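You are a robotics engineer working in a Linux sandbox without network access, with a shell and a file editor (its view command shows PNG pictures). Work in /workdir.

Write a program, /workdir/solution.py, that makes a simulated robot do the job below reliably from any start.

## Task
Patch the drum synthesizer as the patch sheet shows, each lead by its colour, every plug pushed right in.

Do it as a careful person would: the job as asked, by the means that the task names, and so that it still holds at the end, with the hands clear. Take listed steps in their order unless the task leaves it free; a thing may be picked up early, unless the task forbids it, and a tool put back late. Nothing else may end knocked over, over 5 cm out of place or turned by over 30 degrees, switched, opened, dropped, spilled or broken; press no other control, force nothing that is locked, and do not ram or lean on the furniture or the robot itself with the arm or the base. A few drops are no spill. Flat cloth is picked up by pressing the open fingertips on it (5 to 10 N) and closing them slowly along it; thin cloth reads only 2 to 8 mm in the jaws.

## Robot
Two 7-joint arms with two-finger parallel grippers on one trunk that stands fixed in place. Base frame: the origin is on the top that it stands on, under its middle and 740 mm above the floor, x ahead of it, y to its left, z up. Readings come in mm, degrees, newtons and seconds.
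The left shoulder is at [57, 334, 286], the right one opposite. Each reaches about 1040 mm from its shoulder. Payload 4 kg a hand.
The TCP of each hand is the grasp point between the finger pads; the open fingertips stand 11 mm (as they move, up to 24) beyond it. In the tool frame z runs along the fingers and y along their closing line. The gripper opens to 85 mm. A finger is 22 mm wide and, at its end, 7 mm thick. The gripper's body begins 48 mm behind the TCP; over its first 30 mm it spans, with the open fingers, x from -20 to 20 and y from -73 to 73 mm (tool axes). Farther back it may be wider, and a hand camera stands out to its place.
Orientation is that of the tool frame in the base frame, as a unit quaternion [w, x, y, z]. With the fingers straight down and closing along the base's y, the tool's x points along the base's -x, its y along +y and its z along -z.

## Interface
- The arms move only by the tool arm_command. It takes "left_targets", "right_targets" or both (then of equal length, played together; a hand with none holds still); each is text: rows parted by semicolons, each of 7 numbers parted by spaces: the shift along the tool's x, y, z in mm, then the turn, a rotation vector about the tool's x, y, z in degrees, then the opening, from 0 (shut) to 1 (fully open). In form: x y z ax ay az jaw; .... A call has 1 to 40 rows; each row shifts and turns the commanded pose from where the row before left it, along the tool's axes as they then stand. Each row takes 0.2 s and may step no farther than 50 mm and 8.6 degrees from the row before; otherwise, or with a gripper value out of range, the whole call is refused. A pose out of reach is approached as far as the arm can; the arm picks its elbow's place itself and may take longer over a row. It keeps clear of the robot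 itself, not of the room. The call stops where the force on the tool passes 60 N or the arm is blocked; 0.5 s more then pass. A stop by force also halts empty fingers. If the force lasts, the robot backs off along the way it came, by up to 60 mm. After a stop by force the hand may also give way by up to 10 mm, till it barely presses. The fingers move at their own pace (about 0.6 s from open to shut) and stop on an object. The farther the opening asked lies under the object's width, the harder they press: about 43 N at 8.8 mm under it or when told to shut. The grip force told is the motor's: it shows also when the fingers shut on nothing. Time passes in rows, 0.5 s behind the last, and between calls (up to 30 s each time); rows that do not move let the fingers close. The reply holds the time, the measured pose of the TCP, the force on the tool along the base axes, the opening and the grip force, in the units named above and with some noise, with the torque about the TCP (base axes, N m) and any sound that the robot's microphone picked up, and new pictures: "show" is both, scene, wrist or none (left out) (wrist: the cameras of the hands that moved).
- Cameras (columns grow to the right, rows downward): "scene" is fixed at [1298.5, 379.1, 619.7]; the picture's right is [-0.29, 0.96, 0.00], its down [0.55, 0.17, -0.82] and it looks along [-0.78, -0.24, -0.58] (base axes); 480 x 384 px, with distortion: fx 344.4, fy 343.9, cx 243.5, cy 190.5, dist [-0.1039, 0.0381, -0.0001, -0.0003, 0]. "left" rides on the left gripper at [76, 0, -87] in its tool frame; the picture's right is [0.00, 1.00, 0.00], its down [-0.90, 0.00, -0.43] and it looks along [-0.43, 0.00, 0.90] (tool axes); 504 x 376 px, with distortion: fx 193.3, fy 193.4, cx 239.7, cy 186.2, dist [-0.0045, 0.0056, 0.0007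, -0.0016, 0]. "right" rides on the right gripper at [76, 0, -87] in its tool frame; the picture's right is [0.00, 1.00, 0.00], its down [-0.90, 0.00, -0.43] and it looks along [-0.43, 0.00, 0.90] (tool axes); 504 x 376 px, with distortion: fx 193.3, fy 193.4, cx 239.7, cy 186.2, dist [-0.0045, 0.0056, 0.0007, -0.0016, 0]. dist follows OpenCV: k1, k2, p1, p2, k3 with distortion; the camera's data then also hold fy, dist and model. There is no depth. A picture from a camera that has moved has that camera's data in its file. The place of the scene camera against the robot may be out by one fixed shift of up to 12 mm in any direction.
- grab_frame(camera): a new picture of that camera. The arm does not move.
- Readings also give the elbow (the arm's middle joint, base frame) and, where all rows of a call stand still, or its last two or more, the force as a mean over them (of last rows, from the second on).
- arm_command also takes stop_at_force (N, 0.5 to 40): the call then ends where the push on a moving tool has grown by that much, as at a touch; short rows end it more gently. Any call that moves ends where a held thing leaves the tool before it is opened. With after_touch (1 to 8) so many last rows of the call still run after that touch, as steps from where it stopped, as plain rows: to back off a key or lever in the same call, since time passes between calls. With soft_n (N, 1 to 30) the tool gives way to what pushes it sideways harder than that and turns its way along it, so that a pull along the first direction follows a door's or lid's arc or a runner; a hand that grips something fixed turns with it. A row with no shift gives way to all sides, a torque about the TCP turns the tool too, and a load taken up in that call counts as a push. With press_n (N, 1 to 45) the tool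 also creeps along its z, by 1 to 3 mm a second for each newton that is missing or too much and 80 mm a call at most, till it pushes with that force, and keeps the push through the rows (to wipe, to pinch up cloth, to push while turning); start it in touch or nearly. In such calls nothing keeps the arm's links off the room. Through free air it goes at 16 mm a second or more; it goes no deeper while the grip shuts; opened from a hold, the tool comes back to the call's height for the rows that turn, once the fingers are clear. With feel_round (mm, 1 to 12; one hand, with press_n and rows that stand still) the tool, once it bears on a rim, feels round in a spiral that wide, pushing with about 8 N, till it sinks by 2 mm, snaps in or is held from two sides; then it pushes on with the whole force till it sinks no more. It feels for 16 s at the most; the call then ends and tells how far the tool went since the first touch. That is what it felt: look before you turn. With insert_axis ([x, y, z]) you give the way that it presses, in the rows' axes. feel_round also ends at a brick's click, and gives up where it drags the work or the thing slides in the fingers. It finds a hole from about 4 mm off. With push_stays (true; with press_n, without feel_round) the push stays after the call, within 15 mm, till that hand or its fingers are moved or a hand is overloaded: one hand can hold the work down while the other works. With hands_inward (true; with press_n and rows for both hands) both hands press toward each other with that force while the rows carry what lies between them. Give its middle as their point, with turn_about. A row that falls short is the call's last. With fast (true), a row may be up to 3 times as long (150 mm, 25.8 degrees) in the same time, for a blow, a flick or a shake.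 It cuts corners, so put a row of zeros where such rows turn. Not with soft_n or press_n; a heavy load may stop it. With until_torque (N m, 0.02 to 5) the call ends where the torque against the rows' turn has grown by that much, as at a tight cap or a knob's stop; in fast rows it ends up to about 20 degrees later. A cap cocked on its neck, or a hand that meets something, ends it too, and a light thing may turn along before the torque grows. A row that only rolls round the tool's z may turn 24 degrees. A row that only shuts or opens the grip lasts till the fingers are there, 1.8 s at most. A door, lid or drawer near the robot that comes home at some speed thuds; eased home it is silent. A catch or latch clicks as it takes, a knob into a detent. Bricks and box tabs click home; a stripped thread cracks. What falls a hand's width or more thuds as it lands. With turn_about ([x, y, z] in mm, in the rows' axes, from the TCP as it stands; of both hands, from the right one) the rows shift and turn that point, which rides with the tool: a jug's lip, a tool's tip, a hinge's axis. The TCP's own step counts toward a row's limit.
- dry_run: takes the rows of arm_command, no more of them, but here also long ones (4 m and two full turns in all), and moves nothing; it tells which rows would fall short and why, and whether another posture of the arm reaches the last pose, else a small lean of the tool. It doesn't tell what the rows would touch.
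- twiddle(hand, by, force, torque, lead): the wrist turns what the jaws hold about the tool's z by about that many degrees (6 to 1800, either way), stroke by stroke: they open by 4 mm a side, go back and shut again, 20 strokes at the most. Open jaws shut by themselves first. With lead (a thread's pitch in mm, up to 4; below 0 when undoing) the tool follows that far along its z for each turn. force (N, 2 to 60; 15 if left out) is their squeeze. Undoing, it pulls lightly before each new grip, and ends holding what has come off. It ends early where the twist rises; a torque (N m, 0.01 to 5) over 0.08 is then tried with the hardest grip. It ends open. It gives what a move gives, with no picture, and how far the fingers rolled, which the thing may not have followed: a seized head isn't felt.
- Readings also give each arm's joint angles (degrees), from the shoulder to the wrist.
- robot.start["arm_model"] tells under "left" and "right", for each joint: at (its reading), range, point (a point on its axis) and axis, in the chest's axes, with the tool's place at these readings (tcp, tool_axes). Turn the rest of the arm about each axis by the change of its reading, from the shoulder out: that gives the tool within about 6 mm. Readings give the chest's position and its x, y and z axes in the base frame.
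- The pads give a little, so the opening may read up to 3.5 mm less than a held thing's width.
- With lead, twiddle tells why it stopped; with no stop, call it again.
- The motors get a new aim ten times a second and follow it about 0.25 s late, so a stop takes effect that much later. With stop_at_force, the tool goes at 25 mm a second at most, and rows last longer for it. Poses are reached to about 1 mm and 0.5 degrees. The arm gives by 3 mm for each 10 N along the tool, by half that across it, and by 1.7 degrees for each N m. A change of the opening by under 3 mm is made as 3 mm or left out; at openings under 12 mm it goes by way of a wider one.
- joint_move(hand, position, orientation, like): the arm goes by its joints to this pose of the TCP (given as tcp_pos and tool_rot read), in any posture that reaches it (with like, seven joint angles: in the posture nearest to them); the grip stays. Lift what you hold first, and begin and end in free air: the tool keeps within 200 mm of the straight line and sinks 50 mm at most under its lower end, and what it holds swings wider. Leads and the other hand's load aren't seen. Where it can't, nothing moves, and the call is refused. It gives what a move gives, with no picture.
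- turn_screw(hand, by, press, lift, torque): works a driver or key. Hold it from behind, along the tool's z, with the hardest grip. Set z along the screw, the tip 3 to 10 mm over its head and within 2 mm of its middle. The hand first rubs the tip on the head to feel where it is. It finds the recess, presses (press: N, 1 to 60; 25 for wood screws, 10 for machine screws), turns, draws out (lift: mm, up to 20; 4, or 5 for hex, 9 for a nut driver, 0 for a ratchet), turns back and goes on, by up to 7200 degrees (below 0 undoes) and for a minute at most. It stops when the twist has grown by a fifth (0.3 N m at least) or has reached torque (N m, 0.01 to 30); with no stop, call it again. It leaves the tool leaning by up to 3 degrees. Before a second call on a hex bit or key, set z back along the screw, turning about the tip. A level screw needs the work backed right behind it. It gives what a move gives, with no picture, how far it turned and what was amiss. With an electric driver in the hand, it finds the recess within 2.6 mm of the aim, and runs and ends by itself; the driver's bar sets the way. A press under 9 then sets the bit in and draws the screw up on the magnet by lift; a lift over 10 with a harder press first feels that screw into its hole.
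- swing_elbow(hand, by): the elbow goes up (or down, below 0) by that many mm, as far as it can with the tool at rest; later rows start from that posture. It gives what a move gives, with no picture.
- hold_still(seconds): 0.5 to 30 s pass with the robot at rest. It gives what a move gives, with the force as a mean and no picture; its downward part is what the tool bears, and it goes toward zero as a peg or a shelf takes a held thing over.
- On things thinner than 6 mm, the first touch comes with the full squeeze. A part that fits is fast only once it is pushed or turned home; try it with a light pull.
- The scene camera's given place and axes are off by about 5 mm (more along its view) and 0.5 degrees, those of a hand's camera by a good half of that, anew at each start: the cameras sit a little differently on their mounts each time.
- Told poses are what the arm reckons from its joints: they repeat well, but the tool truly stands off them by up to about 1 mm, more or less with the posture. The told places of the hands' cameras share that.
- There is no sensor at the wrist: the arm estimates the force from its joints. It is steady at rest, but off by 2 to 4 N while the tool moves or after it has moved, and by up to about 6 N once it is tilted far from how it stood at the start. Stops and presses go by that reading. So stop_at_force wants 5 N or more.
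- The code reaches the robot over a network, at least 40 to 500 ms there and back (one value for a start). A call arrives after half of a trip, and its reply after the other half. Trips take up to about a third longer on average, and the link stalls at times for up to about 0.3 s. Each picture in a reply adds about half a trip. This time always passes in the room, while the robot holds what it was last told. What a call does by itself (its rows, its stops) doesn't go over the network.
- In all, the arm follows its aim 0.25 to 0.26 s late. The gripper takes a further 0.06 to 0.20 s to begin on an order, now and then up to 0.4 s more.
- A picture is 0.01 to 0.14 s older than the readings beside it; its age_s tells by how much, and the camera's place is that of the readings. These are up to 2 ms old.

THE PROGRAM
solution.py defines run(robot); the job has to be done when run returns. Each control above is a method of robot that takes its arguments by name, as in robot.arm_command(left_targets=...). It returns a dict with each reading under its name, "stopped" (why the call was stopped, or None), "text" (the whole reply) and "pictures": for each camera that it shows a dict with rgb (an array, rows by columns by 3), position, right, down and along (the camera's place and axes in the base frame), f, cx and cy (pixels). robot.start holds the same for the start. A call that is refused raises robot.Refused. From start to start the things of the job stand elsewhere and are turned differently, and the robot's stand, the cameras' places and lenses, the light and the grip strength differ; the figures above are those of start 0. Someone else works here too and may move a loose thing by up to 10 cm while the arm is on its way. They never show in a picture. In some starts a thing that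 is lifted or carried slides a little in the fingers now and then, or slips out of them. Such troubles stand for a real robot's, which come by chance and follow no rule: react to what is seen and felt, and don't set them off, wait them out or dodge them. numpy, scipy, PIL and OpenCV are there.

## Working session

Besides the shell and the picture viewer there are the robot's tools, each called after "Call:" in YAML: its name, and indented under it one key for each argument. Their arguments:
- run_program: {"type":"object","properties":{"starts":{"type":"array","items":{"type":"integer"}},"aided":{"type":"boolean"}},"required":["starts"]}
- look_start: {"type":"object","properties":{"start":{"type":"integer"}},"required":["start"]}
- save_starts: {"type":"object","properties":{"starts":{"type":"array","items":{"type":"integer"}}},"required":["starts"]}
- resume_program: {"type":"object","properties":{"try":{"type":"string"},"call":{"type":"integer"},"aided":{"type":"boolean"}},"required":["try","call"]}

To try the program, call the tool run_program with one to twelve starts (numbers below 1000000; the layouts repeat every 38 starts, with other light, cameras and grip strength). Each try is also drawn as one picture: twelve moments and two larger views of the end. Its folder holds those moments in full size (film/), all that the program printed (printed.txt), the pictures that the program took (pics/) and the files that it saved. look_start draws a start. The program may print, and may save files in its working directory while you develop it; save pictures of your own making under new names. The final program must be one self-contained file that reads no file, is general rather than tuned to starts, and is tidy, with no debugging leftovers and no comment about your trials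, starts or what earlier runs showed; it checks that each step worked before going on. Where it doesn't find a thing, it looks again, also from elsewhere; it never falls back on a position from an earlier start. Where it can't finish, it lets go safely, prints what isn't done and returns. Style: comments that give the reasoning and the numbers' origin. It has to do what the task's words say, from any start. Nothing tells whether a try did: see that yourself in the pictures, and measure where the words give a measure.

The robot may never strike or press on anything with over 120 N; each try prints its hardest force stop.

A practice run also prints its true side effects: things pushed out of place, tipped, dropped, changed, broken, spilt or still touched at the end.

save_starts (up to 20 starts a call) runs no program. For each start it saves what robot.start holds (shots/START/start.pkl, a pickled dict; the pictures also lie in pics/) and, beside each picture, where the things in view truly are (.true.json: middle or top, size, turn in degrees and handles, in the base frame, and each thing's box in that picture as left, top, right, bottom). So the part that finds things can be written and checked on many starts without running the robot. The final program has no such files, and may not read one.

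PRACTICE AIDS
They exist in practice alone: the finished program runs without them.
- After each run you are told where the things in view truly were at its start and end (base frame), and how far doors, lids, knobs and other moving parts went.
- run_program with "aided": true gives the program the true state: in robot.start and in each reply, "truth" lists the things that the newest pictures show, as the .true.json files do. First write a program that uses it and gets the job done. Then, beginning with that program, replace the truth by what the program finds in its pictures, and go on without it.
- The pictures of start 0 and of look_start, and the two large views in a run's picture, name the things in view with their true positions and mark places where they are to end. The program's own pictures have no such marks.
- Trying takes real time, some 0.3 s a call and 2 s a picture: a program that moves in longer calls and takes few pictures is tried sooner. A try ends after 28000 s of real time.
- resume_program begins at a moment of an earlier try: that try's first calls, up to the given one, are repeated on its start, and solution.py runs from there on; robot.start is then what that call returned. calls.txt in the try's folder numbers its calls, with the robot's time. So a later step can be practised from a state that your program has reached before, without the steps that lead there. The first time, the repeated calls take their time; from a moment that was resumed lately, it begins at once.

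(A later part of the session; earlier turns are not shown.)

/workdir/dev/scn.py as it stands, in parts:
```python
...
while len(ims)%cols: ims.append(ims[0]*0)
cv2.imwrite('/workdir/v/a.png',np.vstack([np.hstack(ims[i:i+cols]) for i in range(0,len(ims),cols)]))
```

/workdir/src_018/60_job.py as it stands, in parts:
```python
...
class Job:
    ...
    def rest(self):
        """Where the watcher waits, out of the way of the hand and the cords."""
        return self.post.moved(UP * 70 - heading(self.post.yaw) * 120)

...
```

```bash
cd /workdir && cat > dev/fp.py <<'EOF'
import sys,glob,os,cv2,numpy as np
# fp.py run t0 t1 [cols scale] | run a,b,c : montage from pics/ by time or calls
run=sys.argv[1];T={int(l.split()[0]):float(l.split()[1]) for l in open(f'/workdir/runs/{run}/calls.txt')}
P={int(os.path.basename(f).split('_')[0]):f for f in glob.glob(f'/workdir/runs/{run}/pics/*.png')}
if ',' in sys.argv[2]: idx=[int(x) for x in sys.argv[2].split(',') if x];rest=sys.argv[3:]
else: idx=[i for i in sorted(P) if i and float(sys.argv[2])<=T[i]<=float(sys.argv[3])];rest=sys.argv[4:]
cols,sc=(int(rest[0]),float(rest[1])) if rest else (4,0.95);ims=[]
for i in idx:
    c=np.zeros((384,504,3),np.uint8);im=cv2.imread(P[i]);c[:im.shape[0],:im.shape[1]]=im
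    c=cv2.resize(c,None,fx=sc,fy=sc,interpolation=cv2.INTER_CUBIC);cv2.putText(c,f'{i} {T[i]:.0f}s',(5,18),0,0.55,(0,255,255),2);ims.append(c)
while len(ims)%cols: ims.append(ims[0]*0)
cv2.imwrite('/workdir/v/a.png',np.vstack([np.hstack(ims[i:i+cols]) for i in range(0,len(ims),cols)]));print(idx)
EOF
python dev/fp.py 034_start1061 1500 2220 6 0.66; awk '$2>1640 && $2<1830' runs/034_start1061/calls.txt | grep -v dry_run | awk '{printf "%s:%s:%s ",$1,$2,substr($4,1,5)}'
```

```text
808:1640.8:arm_c 809:1641.8:arm_c 810:1654.4:hold_ 811:1655.6:arm_c 812:1656.7:arm_c 813:1658.2:arm_c 814:1659.2:arm_c 815:1661.4:arm_c 816:1662.5:arm_c 817:1663.9:arm_c 819:1672.7:arm_c 821:1674.8:swing 822:1675.8:arm_c 823:1677.2:arm_c 824:1678.6:arm_c 825:1680.2:arm_c 826:1681.6:arm_c 827:1682.8:arm_c 828:1684.0:arm_c 829:1684.2:grab_ 831:1686.3:arm_c 832:1687.5:arm_c 833:1688.9:arm_c 834:1690.3:arm_c 835:1691.3:arm_c 836:1695.0:arm_c 837:1700.0:arm_c 838:1700.1:grab_ 841:1706.6:arm_c 842:1710.3:arm_c 843:1711.3:arm_c 844:1712.7:arm_c 845:1714.1:arm_c 846:1715.1:arm_c 847:1717.5:arm_c 848:1721.6:arm_c 849:1725.7:arm_c 850:1725.8:grab_ 851:1728.2:arm_c 852:1730.0:arm_c 853:1731.1:arm_c 854:1734.7:arm_c 857:1748.5:arm_c 858:1748.6:grab_ 860:1751.2:arm_c 861:1751.3:grab_ 863:1753.8:arm_c 864:1759.7:arm_c 865:1761.3:arm_c 866:1767.6:arm_c 867:1773.4:arm_c 869:1774.6:arm_c 870:1778.1:arm_c 871:1781.6:arm_c 872:1785.1:arm_c 873:1788.7:arm_c 874:1792.1:arm_c 875:1795.6:arm_c 876:1797.1:arm_c 877:1798.3:arm_c 878:1799.5:arm_c 879:1802.7:arm_c 881:1808.3:arm_c 882:1809.5:arm_c 884:1810.8:arm_c 885:1814.8:joint 887:1816.5:arm_c 888:1817.9:arm_c 889:1819.3:arm_c 890:1820.8:arm_c 891:1822.0:arm_c 892:1823.0:arm_c 893:1825.3:arm_c 894:1825.4:grab_ 896:1827.5:arm_c Traceback (most recent call last):
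  File "/workdir/dev/fp.py", line 6, in <module>
    else: idx=[i for i in sorted(P) if i and float(sys.argv[2])<=T[i]<=float(sys.argv[3])];rest=sys.argv[4:]
                                                                 ~^^^
KeyError: 1711
```

View /workdir/v/a.png

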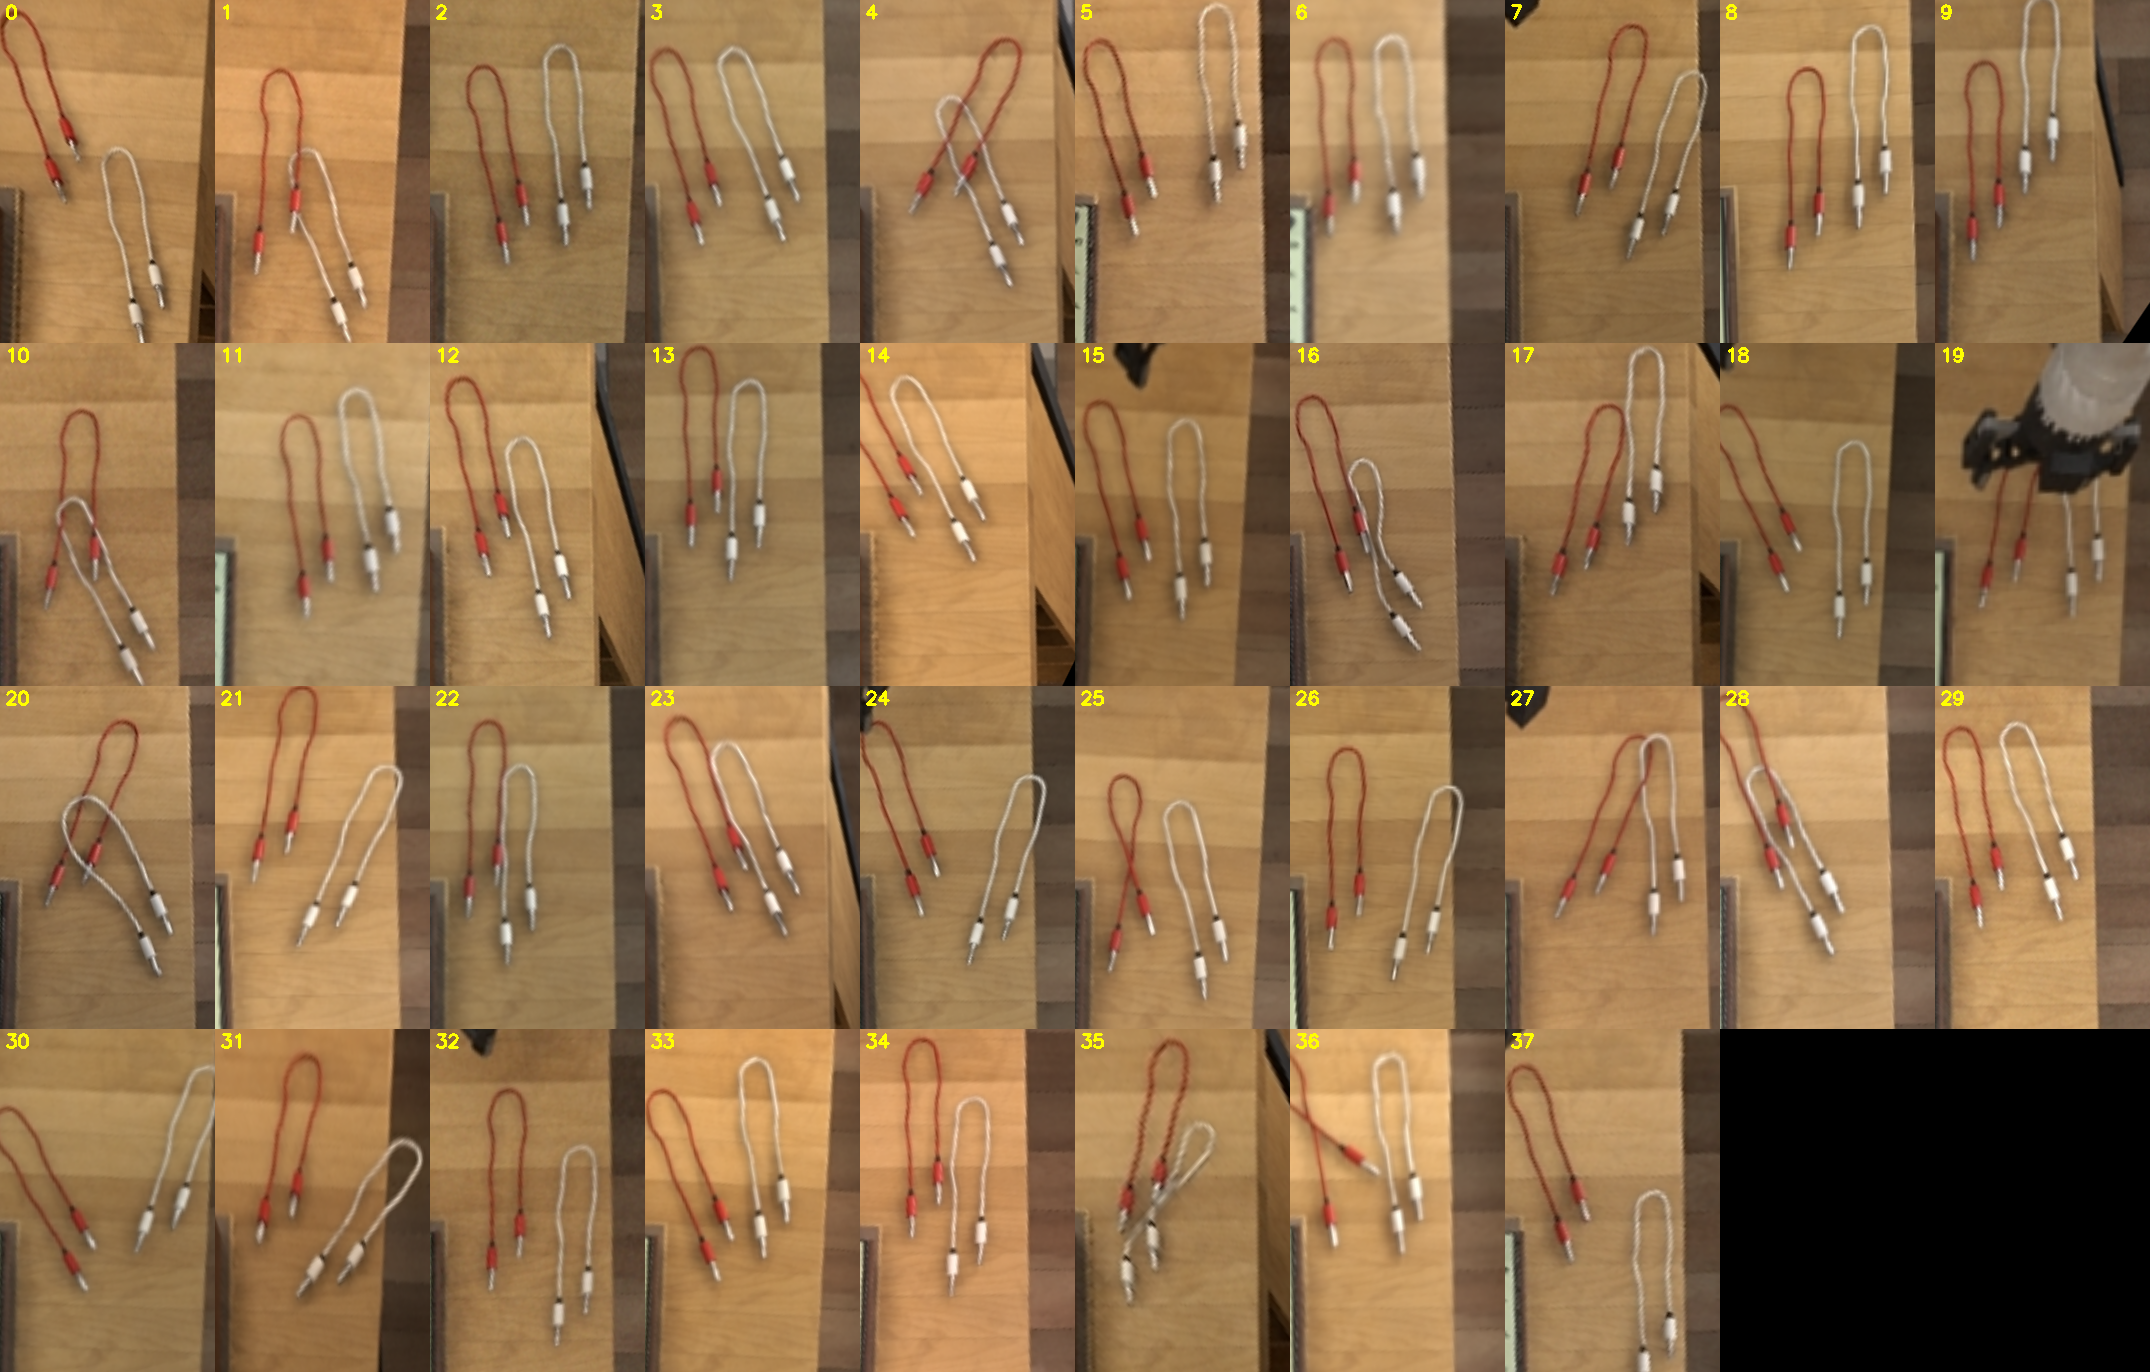

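```bash
cd /workdir && sed -i "s|^P=.*|F=sorted((int(os.path.basename(f).split('_')[0]),f) for f in glob.glob(f'/workdir/runs/{run}/pics/*.png'));F=[f for i,f in F if i];G=[int(l.split()[0]) for l in open(f'/workdir/runs/{run}/calls.txt') if 'grab' in l];print(len(F),len(G),F[:2],G[:2],F[-2:],G[-2:]);P=dict(zip(G,F))|" dev/fp.py && python dev/fp.py 034_start1061 1500 2220 6 0.66
```

```text
145 145 ['/workdir/runs/034_start1061/pics/013_left.png', '/workdir/runs/034_start1061/pics/019_left.png'] [11, 16] ['/workdir/runs/034_start1061/pics/1764_left.png', '/workdir/runs/034_start1061/pics/1777_left.png'] [1691, 1704]
[749, 754, 760, 766, 781, 790, 793, 829, 838, 850, 858, 861, 894, 900, 913, 947, 954, 965, 974, 977, 1030, 1035, 1041, 1047, 1057, 1063, 1073, 1079, 1085, 1096]
```

View /workdir/v/a.png

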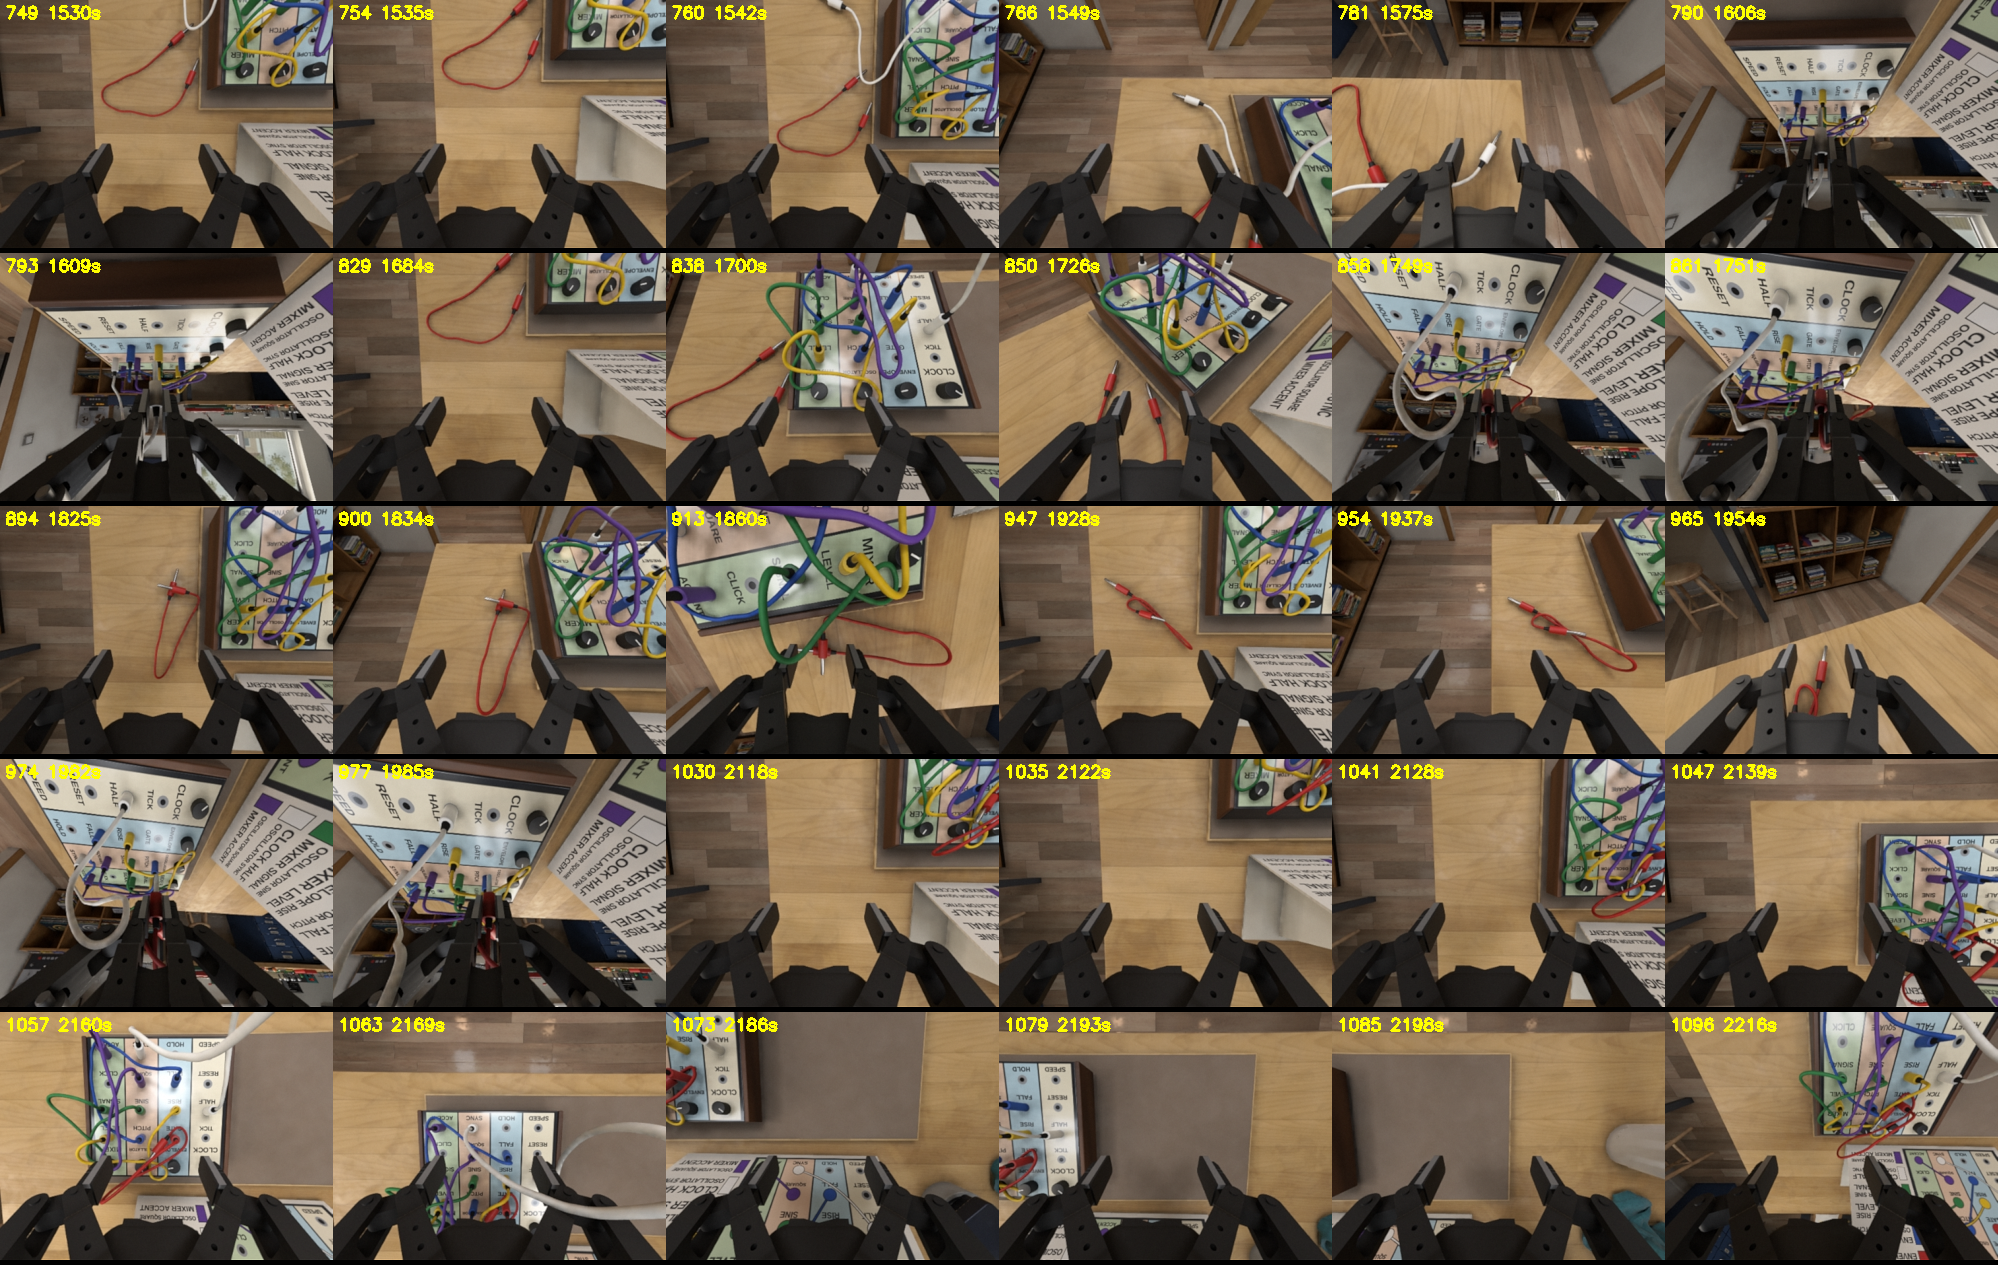

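```bash
cd /workdir && python dev/fp.py 034_start1061 858,861,1057,1096 2 2 >/dev/null; cp v/a.png v/b.png; python dev/fp.py 034_start1063 820 2380 8 0.5
```

```text
204 204 ['/workdir/runs/034_start1063/pics/012_left.png', '/workdir/runs/034_start1063/pics/019_left.png'] [10, 16] ['/workdir/runs/034_start1063/pics/2168_left.png', '/workdir/runs/034_start1063/pics/2183_left.png'] [2090, 2105]
[380, 383, 393, 396, 430, 436, 448, 458, 461, 471, 474, 507, 512, 523, 542, 547, 553, 559, 570, 579, 582, 617, 623, 630, 639, 642, 696, 703, 712, 721, 724, 777, 782, 787, 796, 811, 816, 822, 830, 847, 853, 861, 870, 873, 883, 886, 925, 930, 943, 966, 972, 982, 990, 993, 1032, 1038, 1048, 1058, 1061, 1097, 1103, 1114]
```

View /workdir/v/b.png

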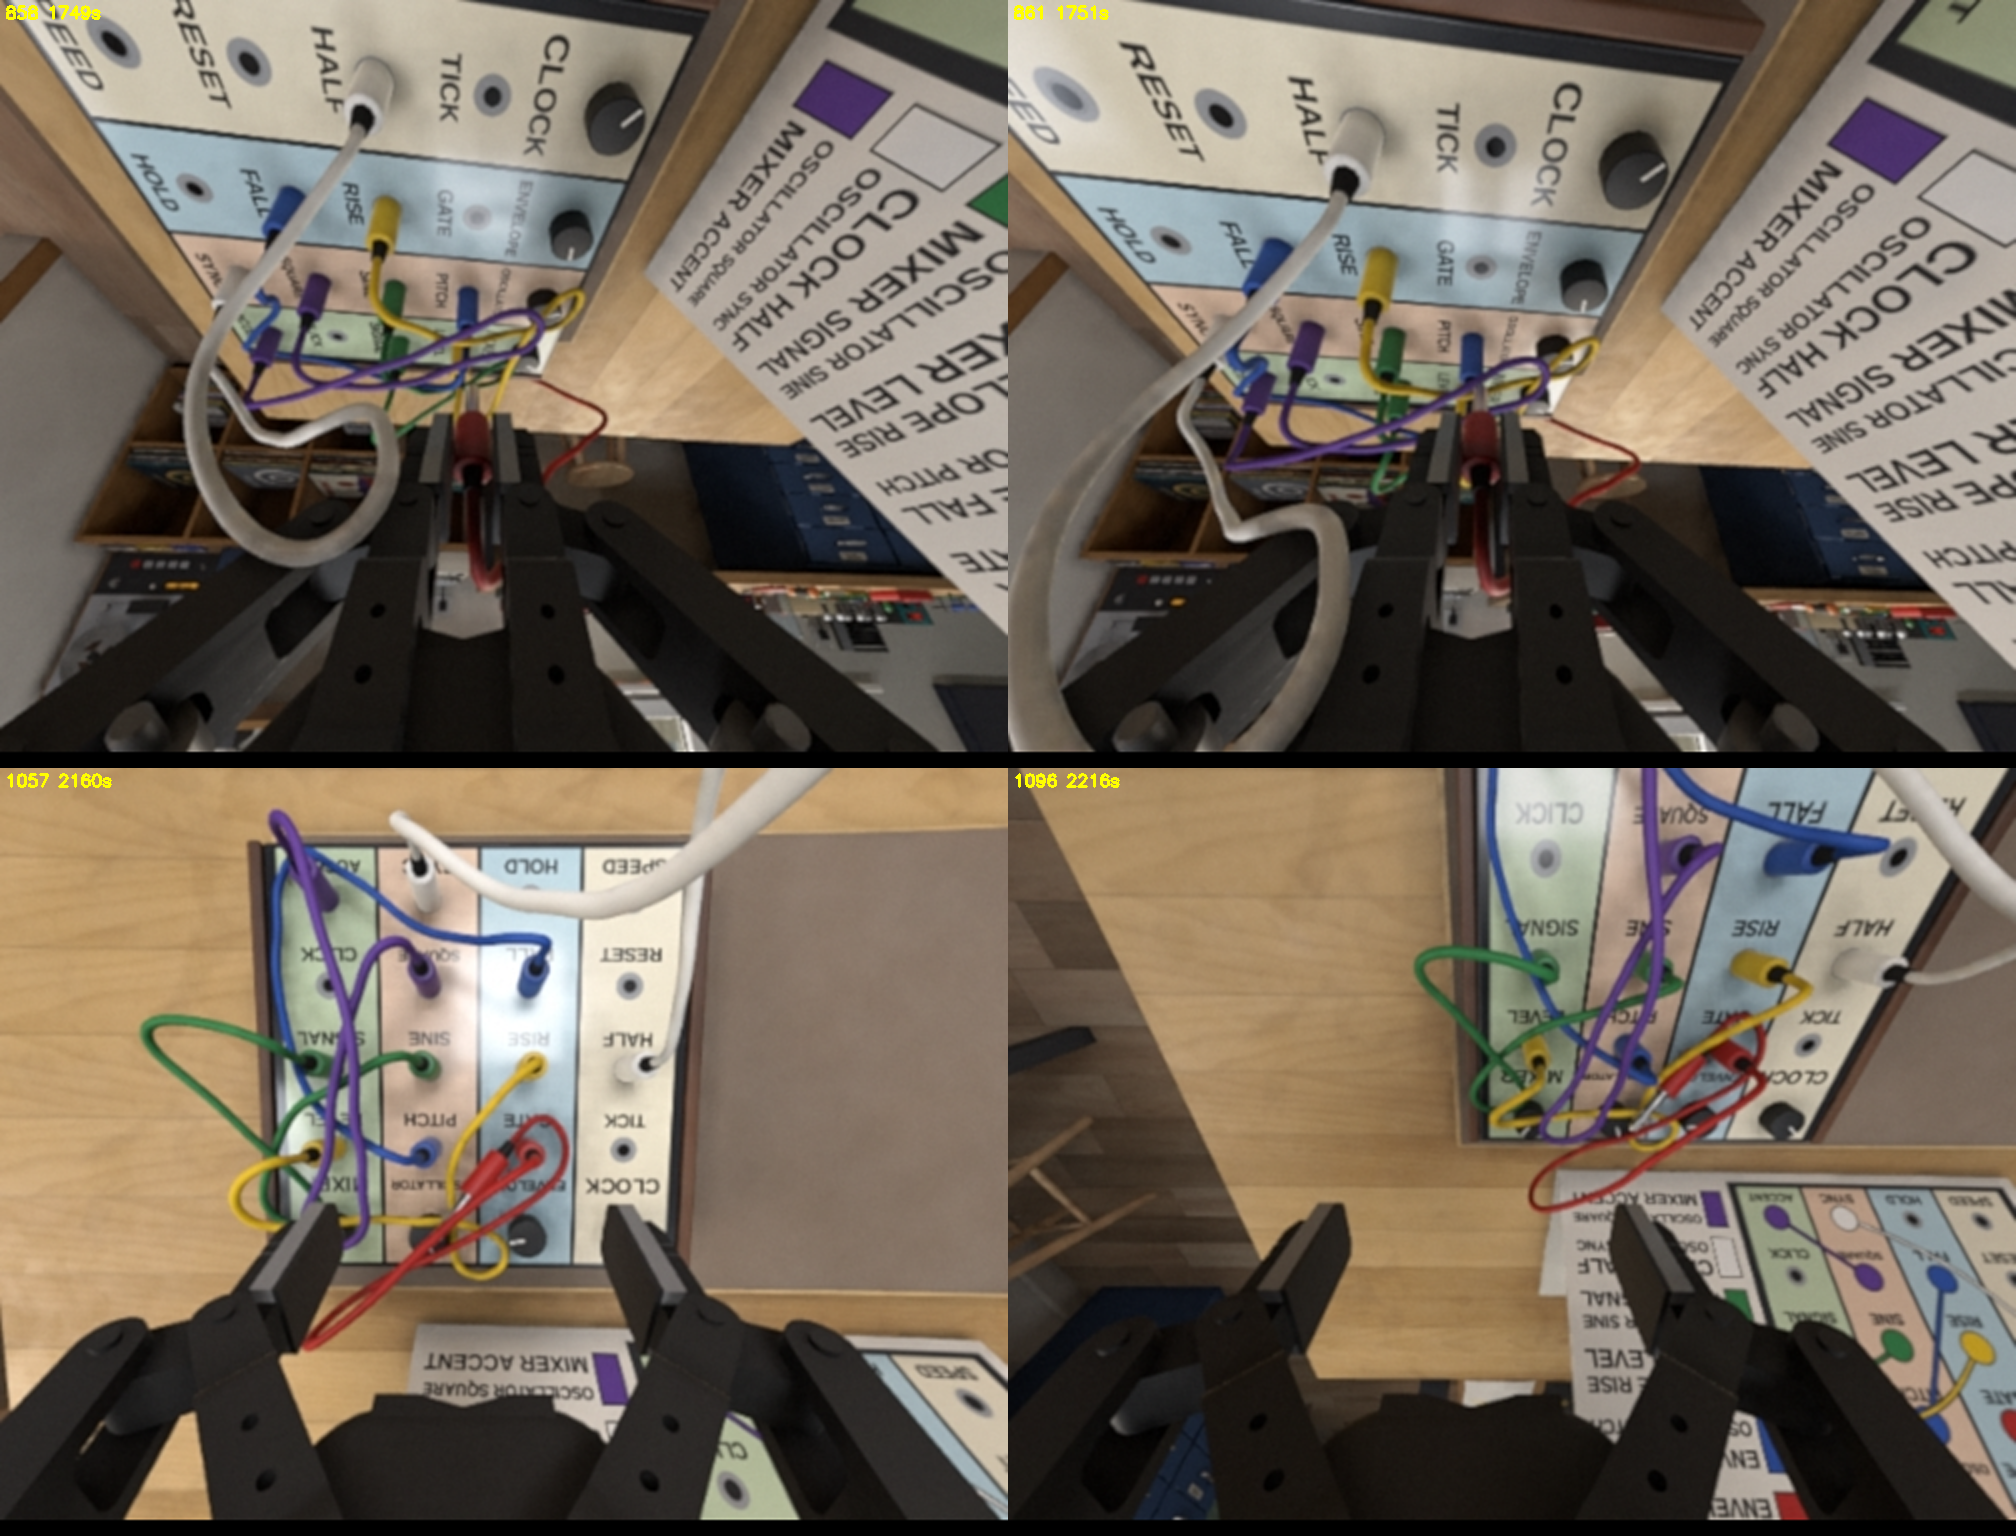

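View /workdir/v/a.png

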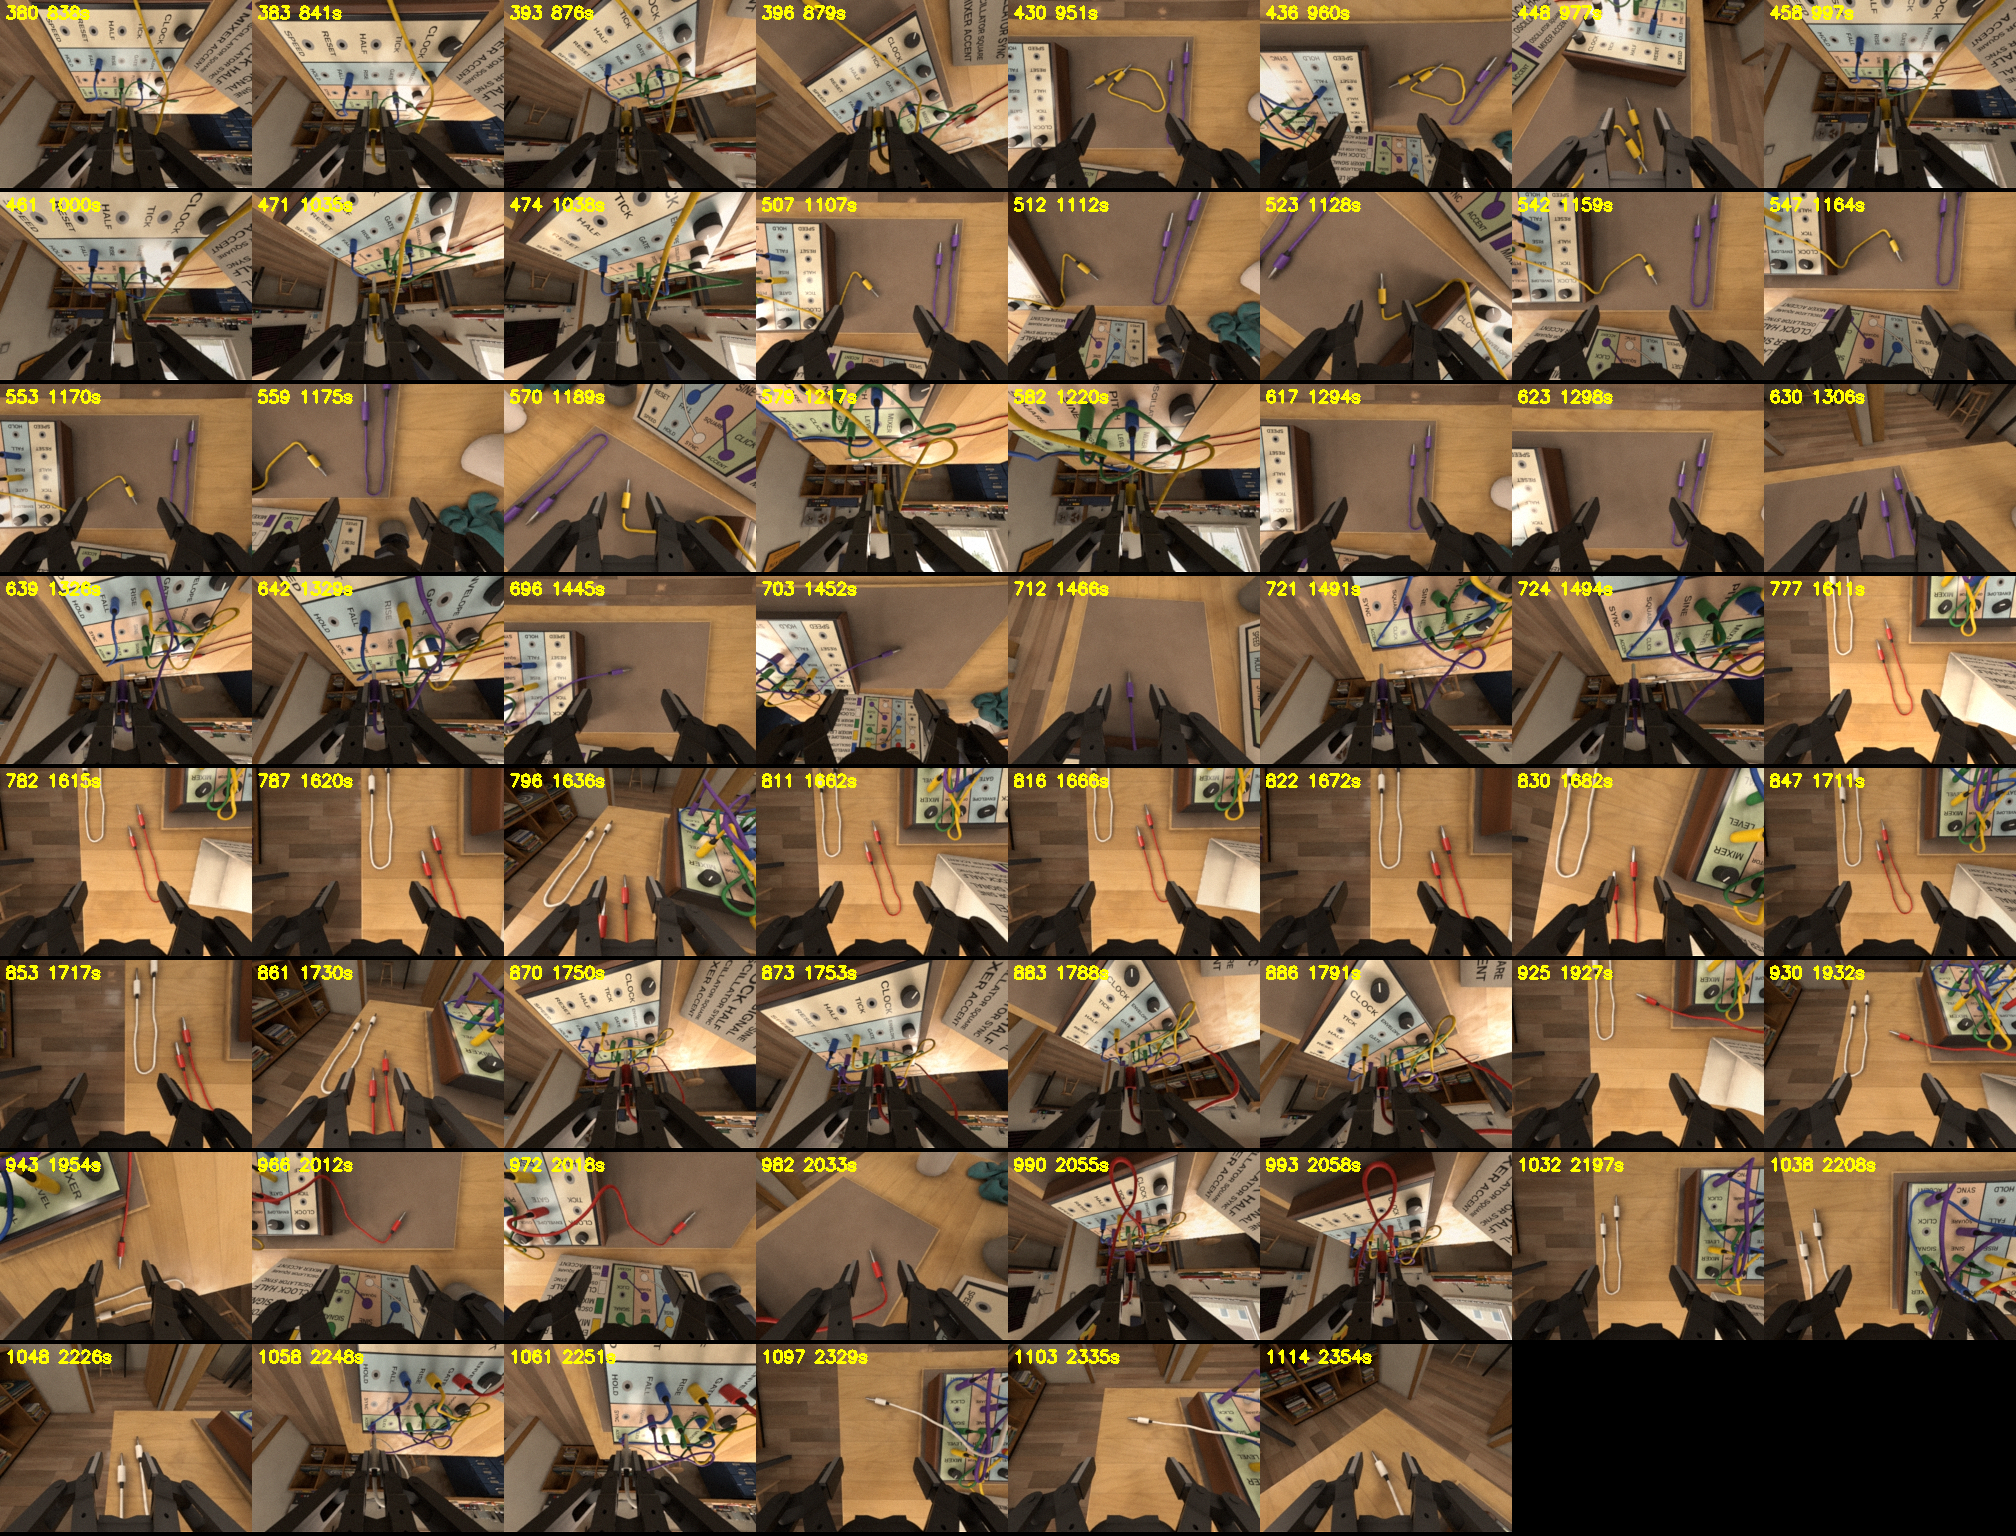

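```bash
cd /workdir && for r in runs/030_*; do tail -c 60 $r/printed.txt | tr '\n' ' '; done; echo; python dev/fp.py 034_start1063 2340 3140 8 0.5; awk '$2>2350 && $2<2400' runs/034_start1063/calls.txt | grep -v dry_run | awk '{printf "%s:%s:%s ",$1,$2,substr($4,1,5)}'
```

```text
0 troubles; Every lead is patched. ; real 4327 cpu 53 0 troubles; Every lead is patched. ; real 3864 cpu 58 0 troubles; Every lead is patched. ; real 4326 cpu 58  synthesizer is not where it seemed to be. ; real 84 cpu 11 ite plug in module 3, jack 4 is missing. ; real 3445 cpu 69 0 troubles; Every lead is patched. ; real 4969 cpu 57 0 troubles; Every lead is patched. ; real 4497 cpu 62 0 troubles; Every lead is patched. ; real 3835 cpu 53 5 troubles; Every lead is patched. ; real 3862 cpu 75 1 troubles; Every lead is patched. ; real 4438 cpu 64 1 troubles; Every lead is patched. ; real 3512 cpu 58 0 troubles; Every lead is patched. ; real 4620 cpu 56 
204 204 ['/workdir/runs/034_start1063/pics/012_left.png', '/workdir/runs/034_start1063/pics/019_left.png'] [10, 16] ['/workdir/runs/034_start1063/pics/2168_left.png', '/workdir/runs/034_start1063/pics/2183_left.png'] [2090, 2105]
[1114, 1132, 1139, 1150, 1173, 1179, 1194, 1215, 1220, 1226, 1236, 1243, 1256, 1262, 1275, 1288, 1297, 1304, 1311, 1326, 1343, 1349, 1359, 1369, 1378, 1384, 1397, 1403, 1409, 1419, 1432, 1443, 1448, 1454, 1464, 1471, 1483, 1489, 1502, 1515, 1521, 1530, 1537, 1546, 1555, 1560]
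1113:2353.7:arm_c 1114:2353.8:grab_ 1115:2356.3:arm_c 1116:2358.2:arm_c 1117:2359.4:arm_c 1118:2360.4:arm_c 1120:2371.6:arm_c 1121:2372.8:arm_c 1123:2374.1:arm_c 1124:2378.0:joint 1126:2379.2:arm_c 1127:2380.5:arm_c 1128:2381.9:arm_c 1129:2383.3:arm_c 1130:2384.5:arm_c 1131:2388.4:arm_c 1132:2388.5:grab_ 1134:2390.4:arm_c 1135:2392.7:arm_c 1136:2393.9:arm_c 1137:2396.0:swing 1138:2397.0:arm_c 1139:2397.1:grab_ 1142:2399.4:arm_c 
```

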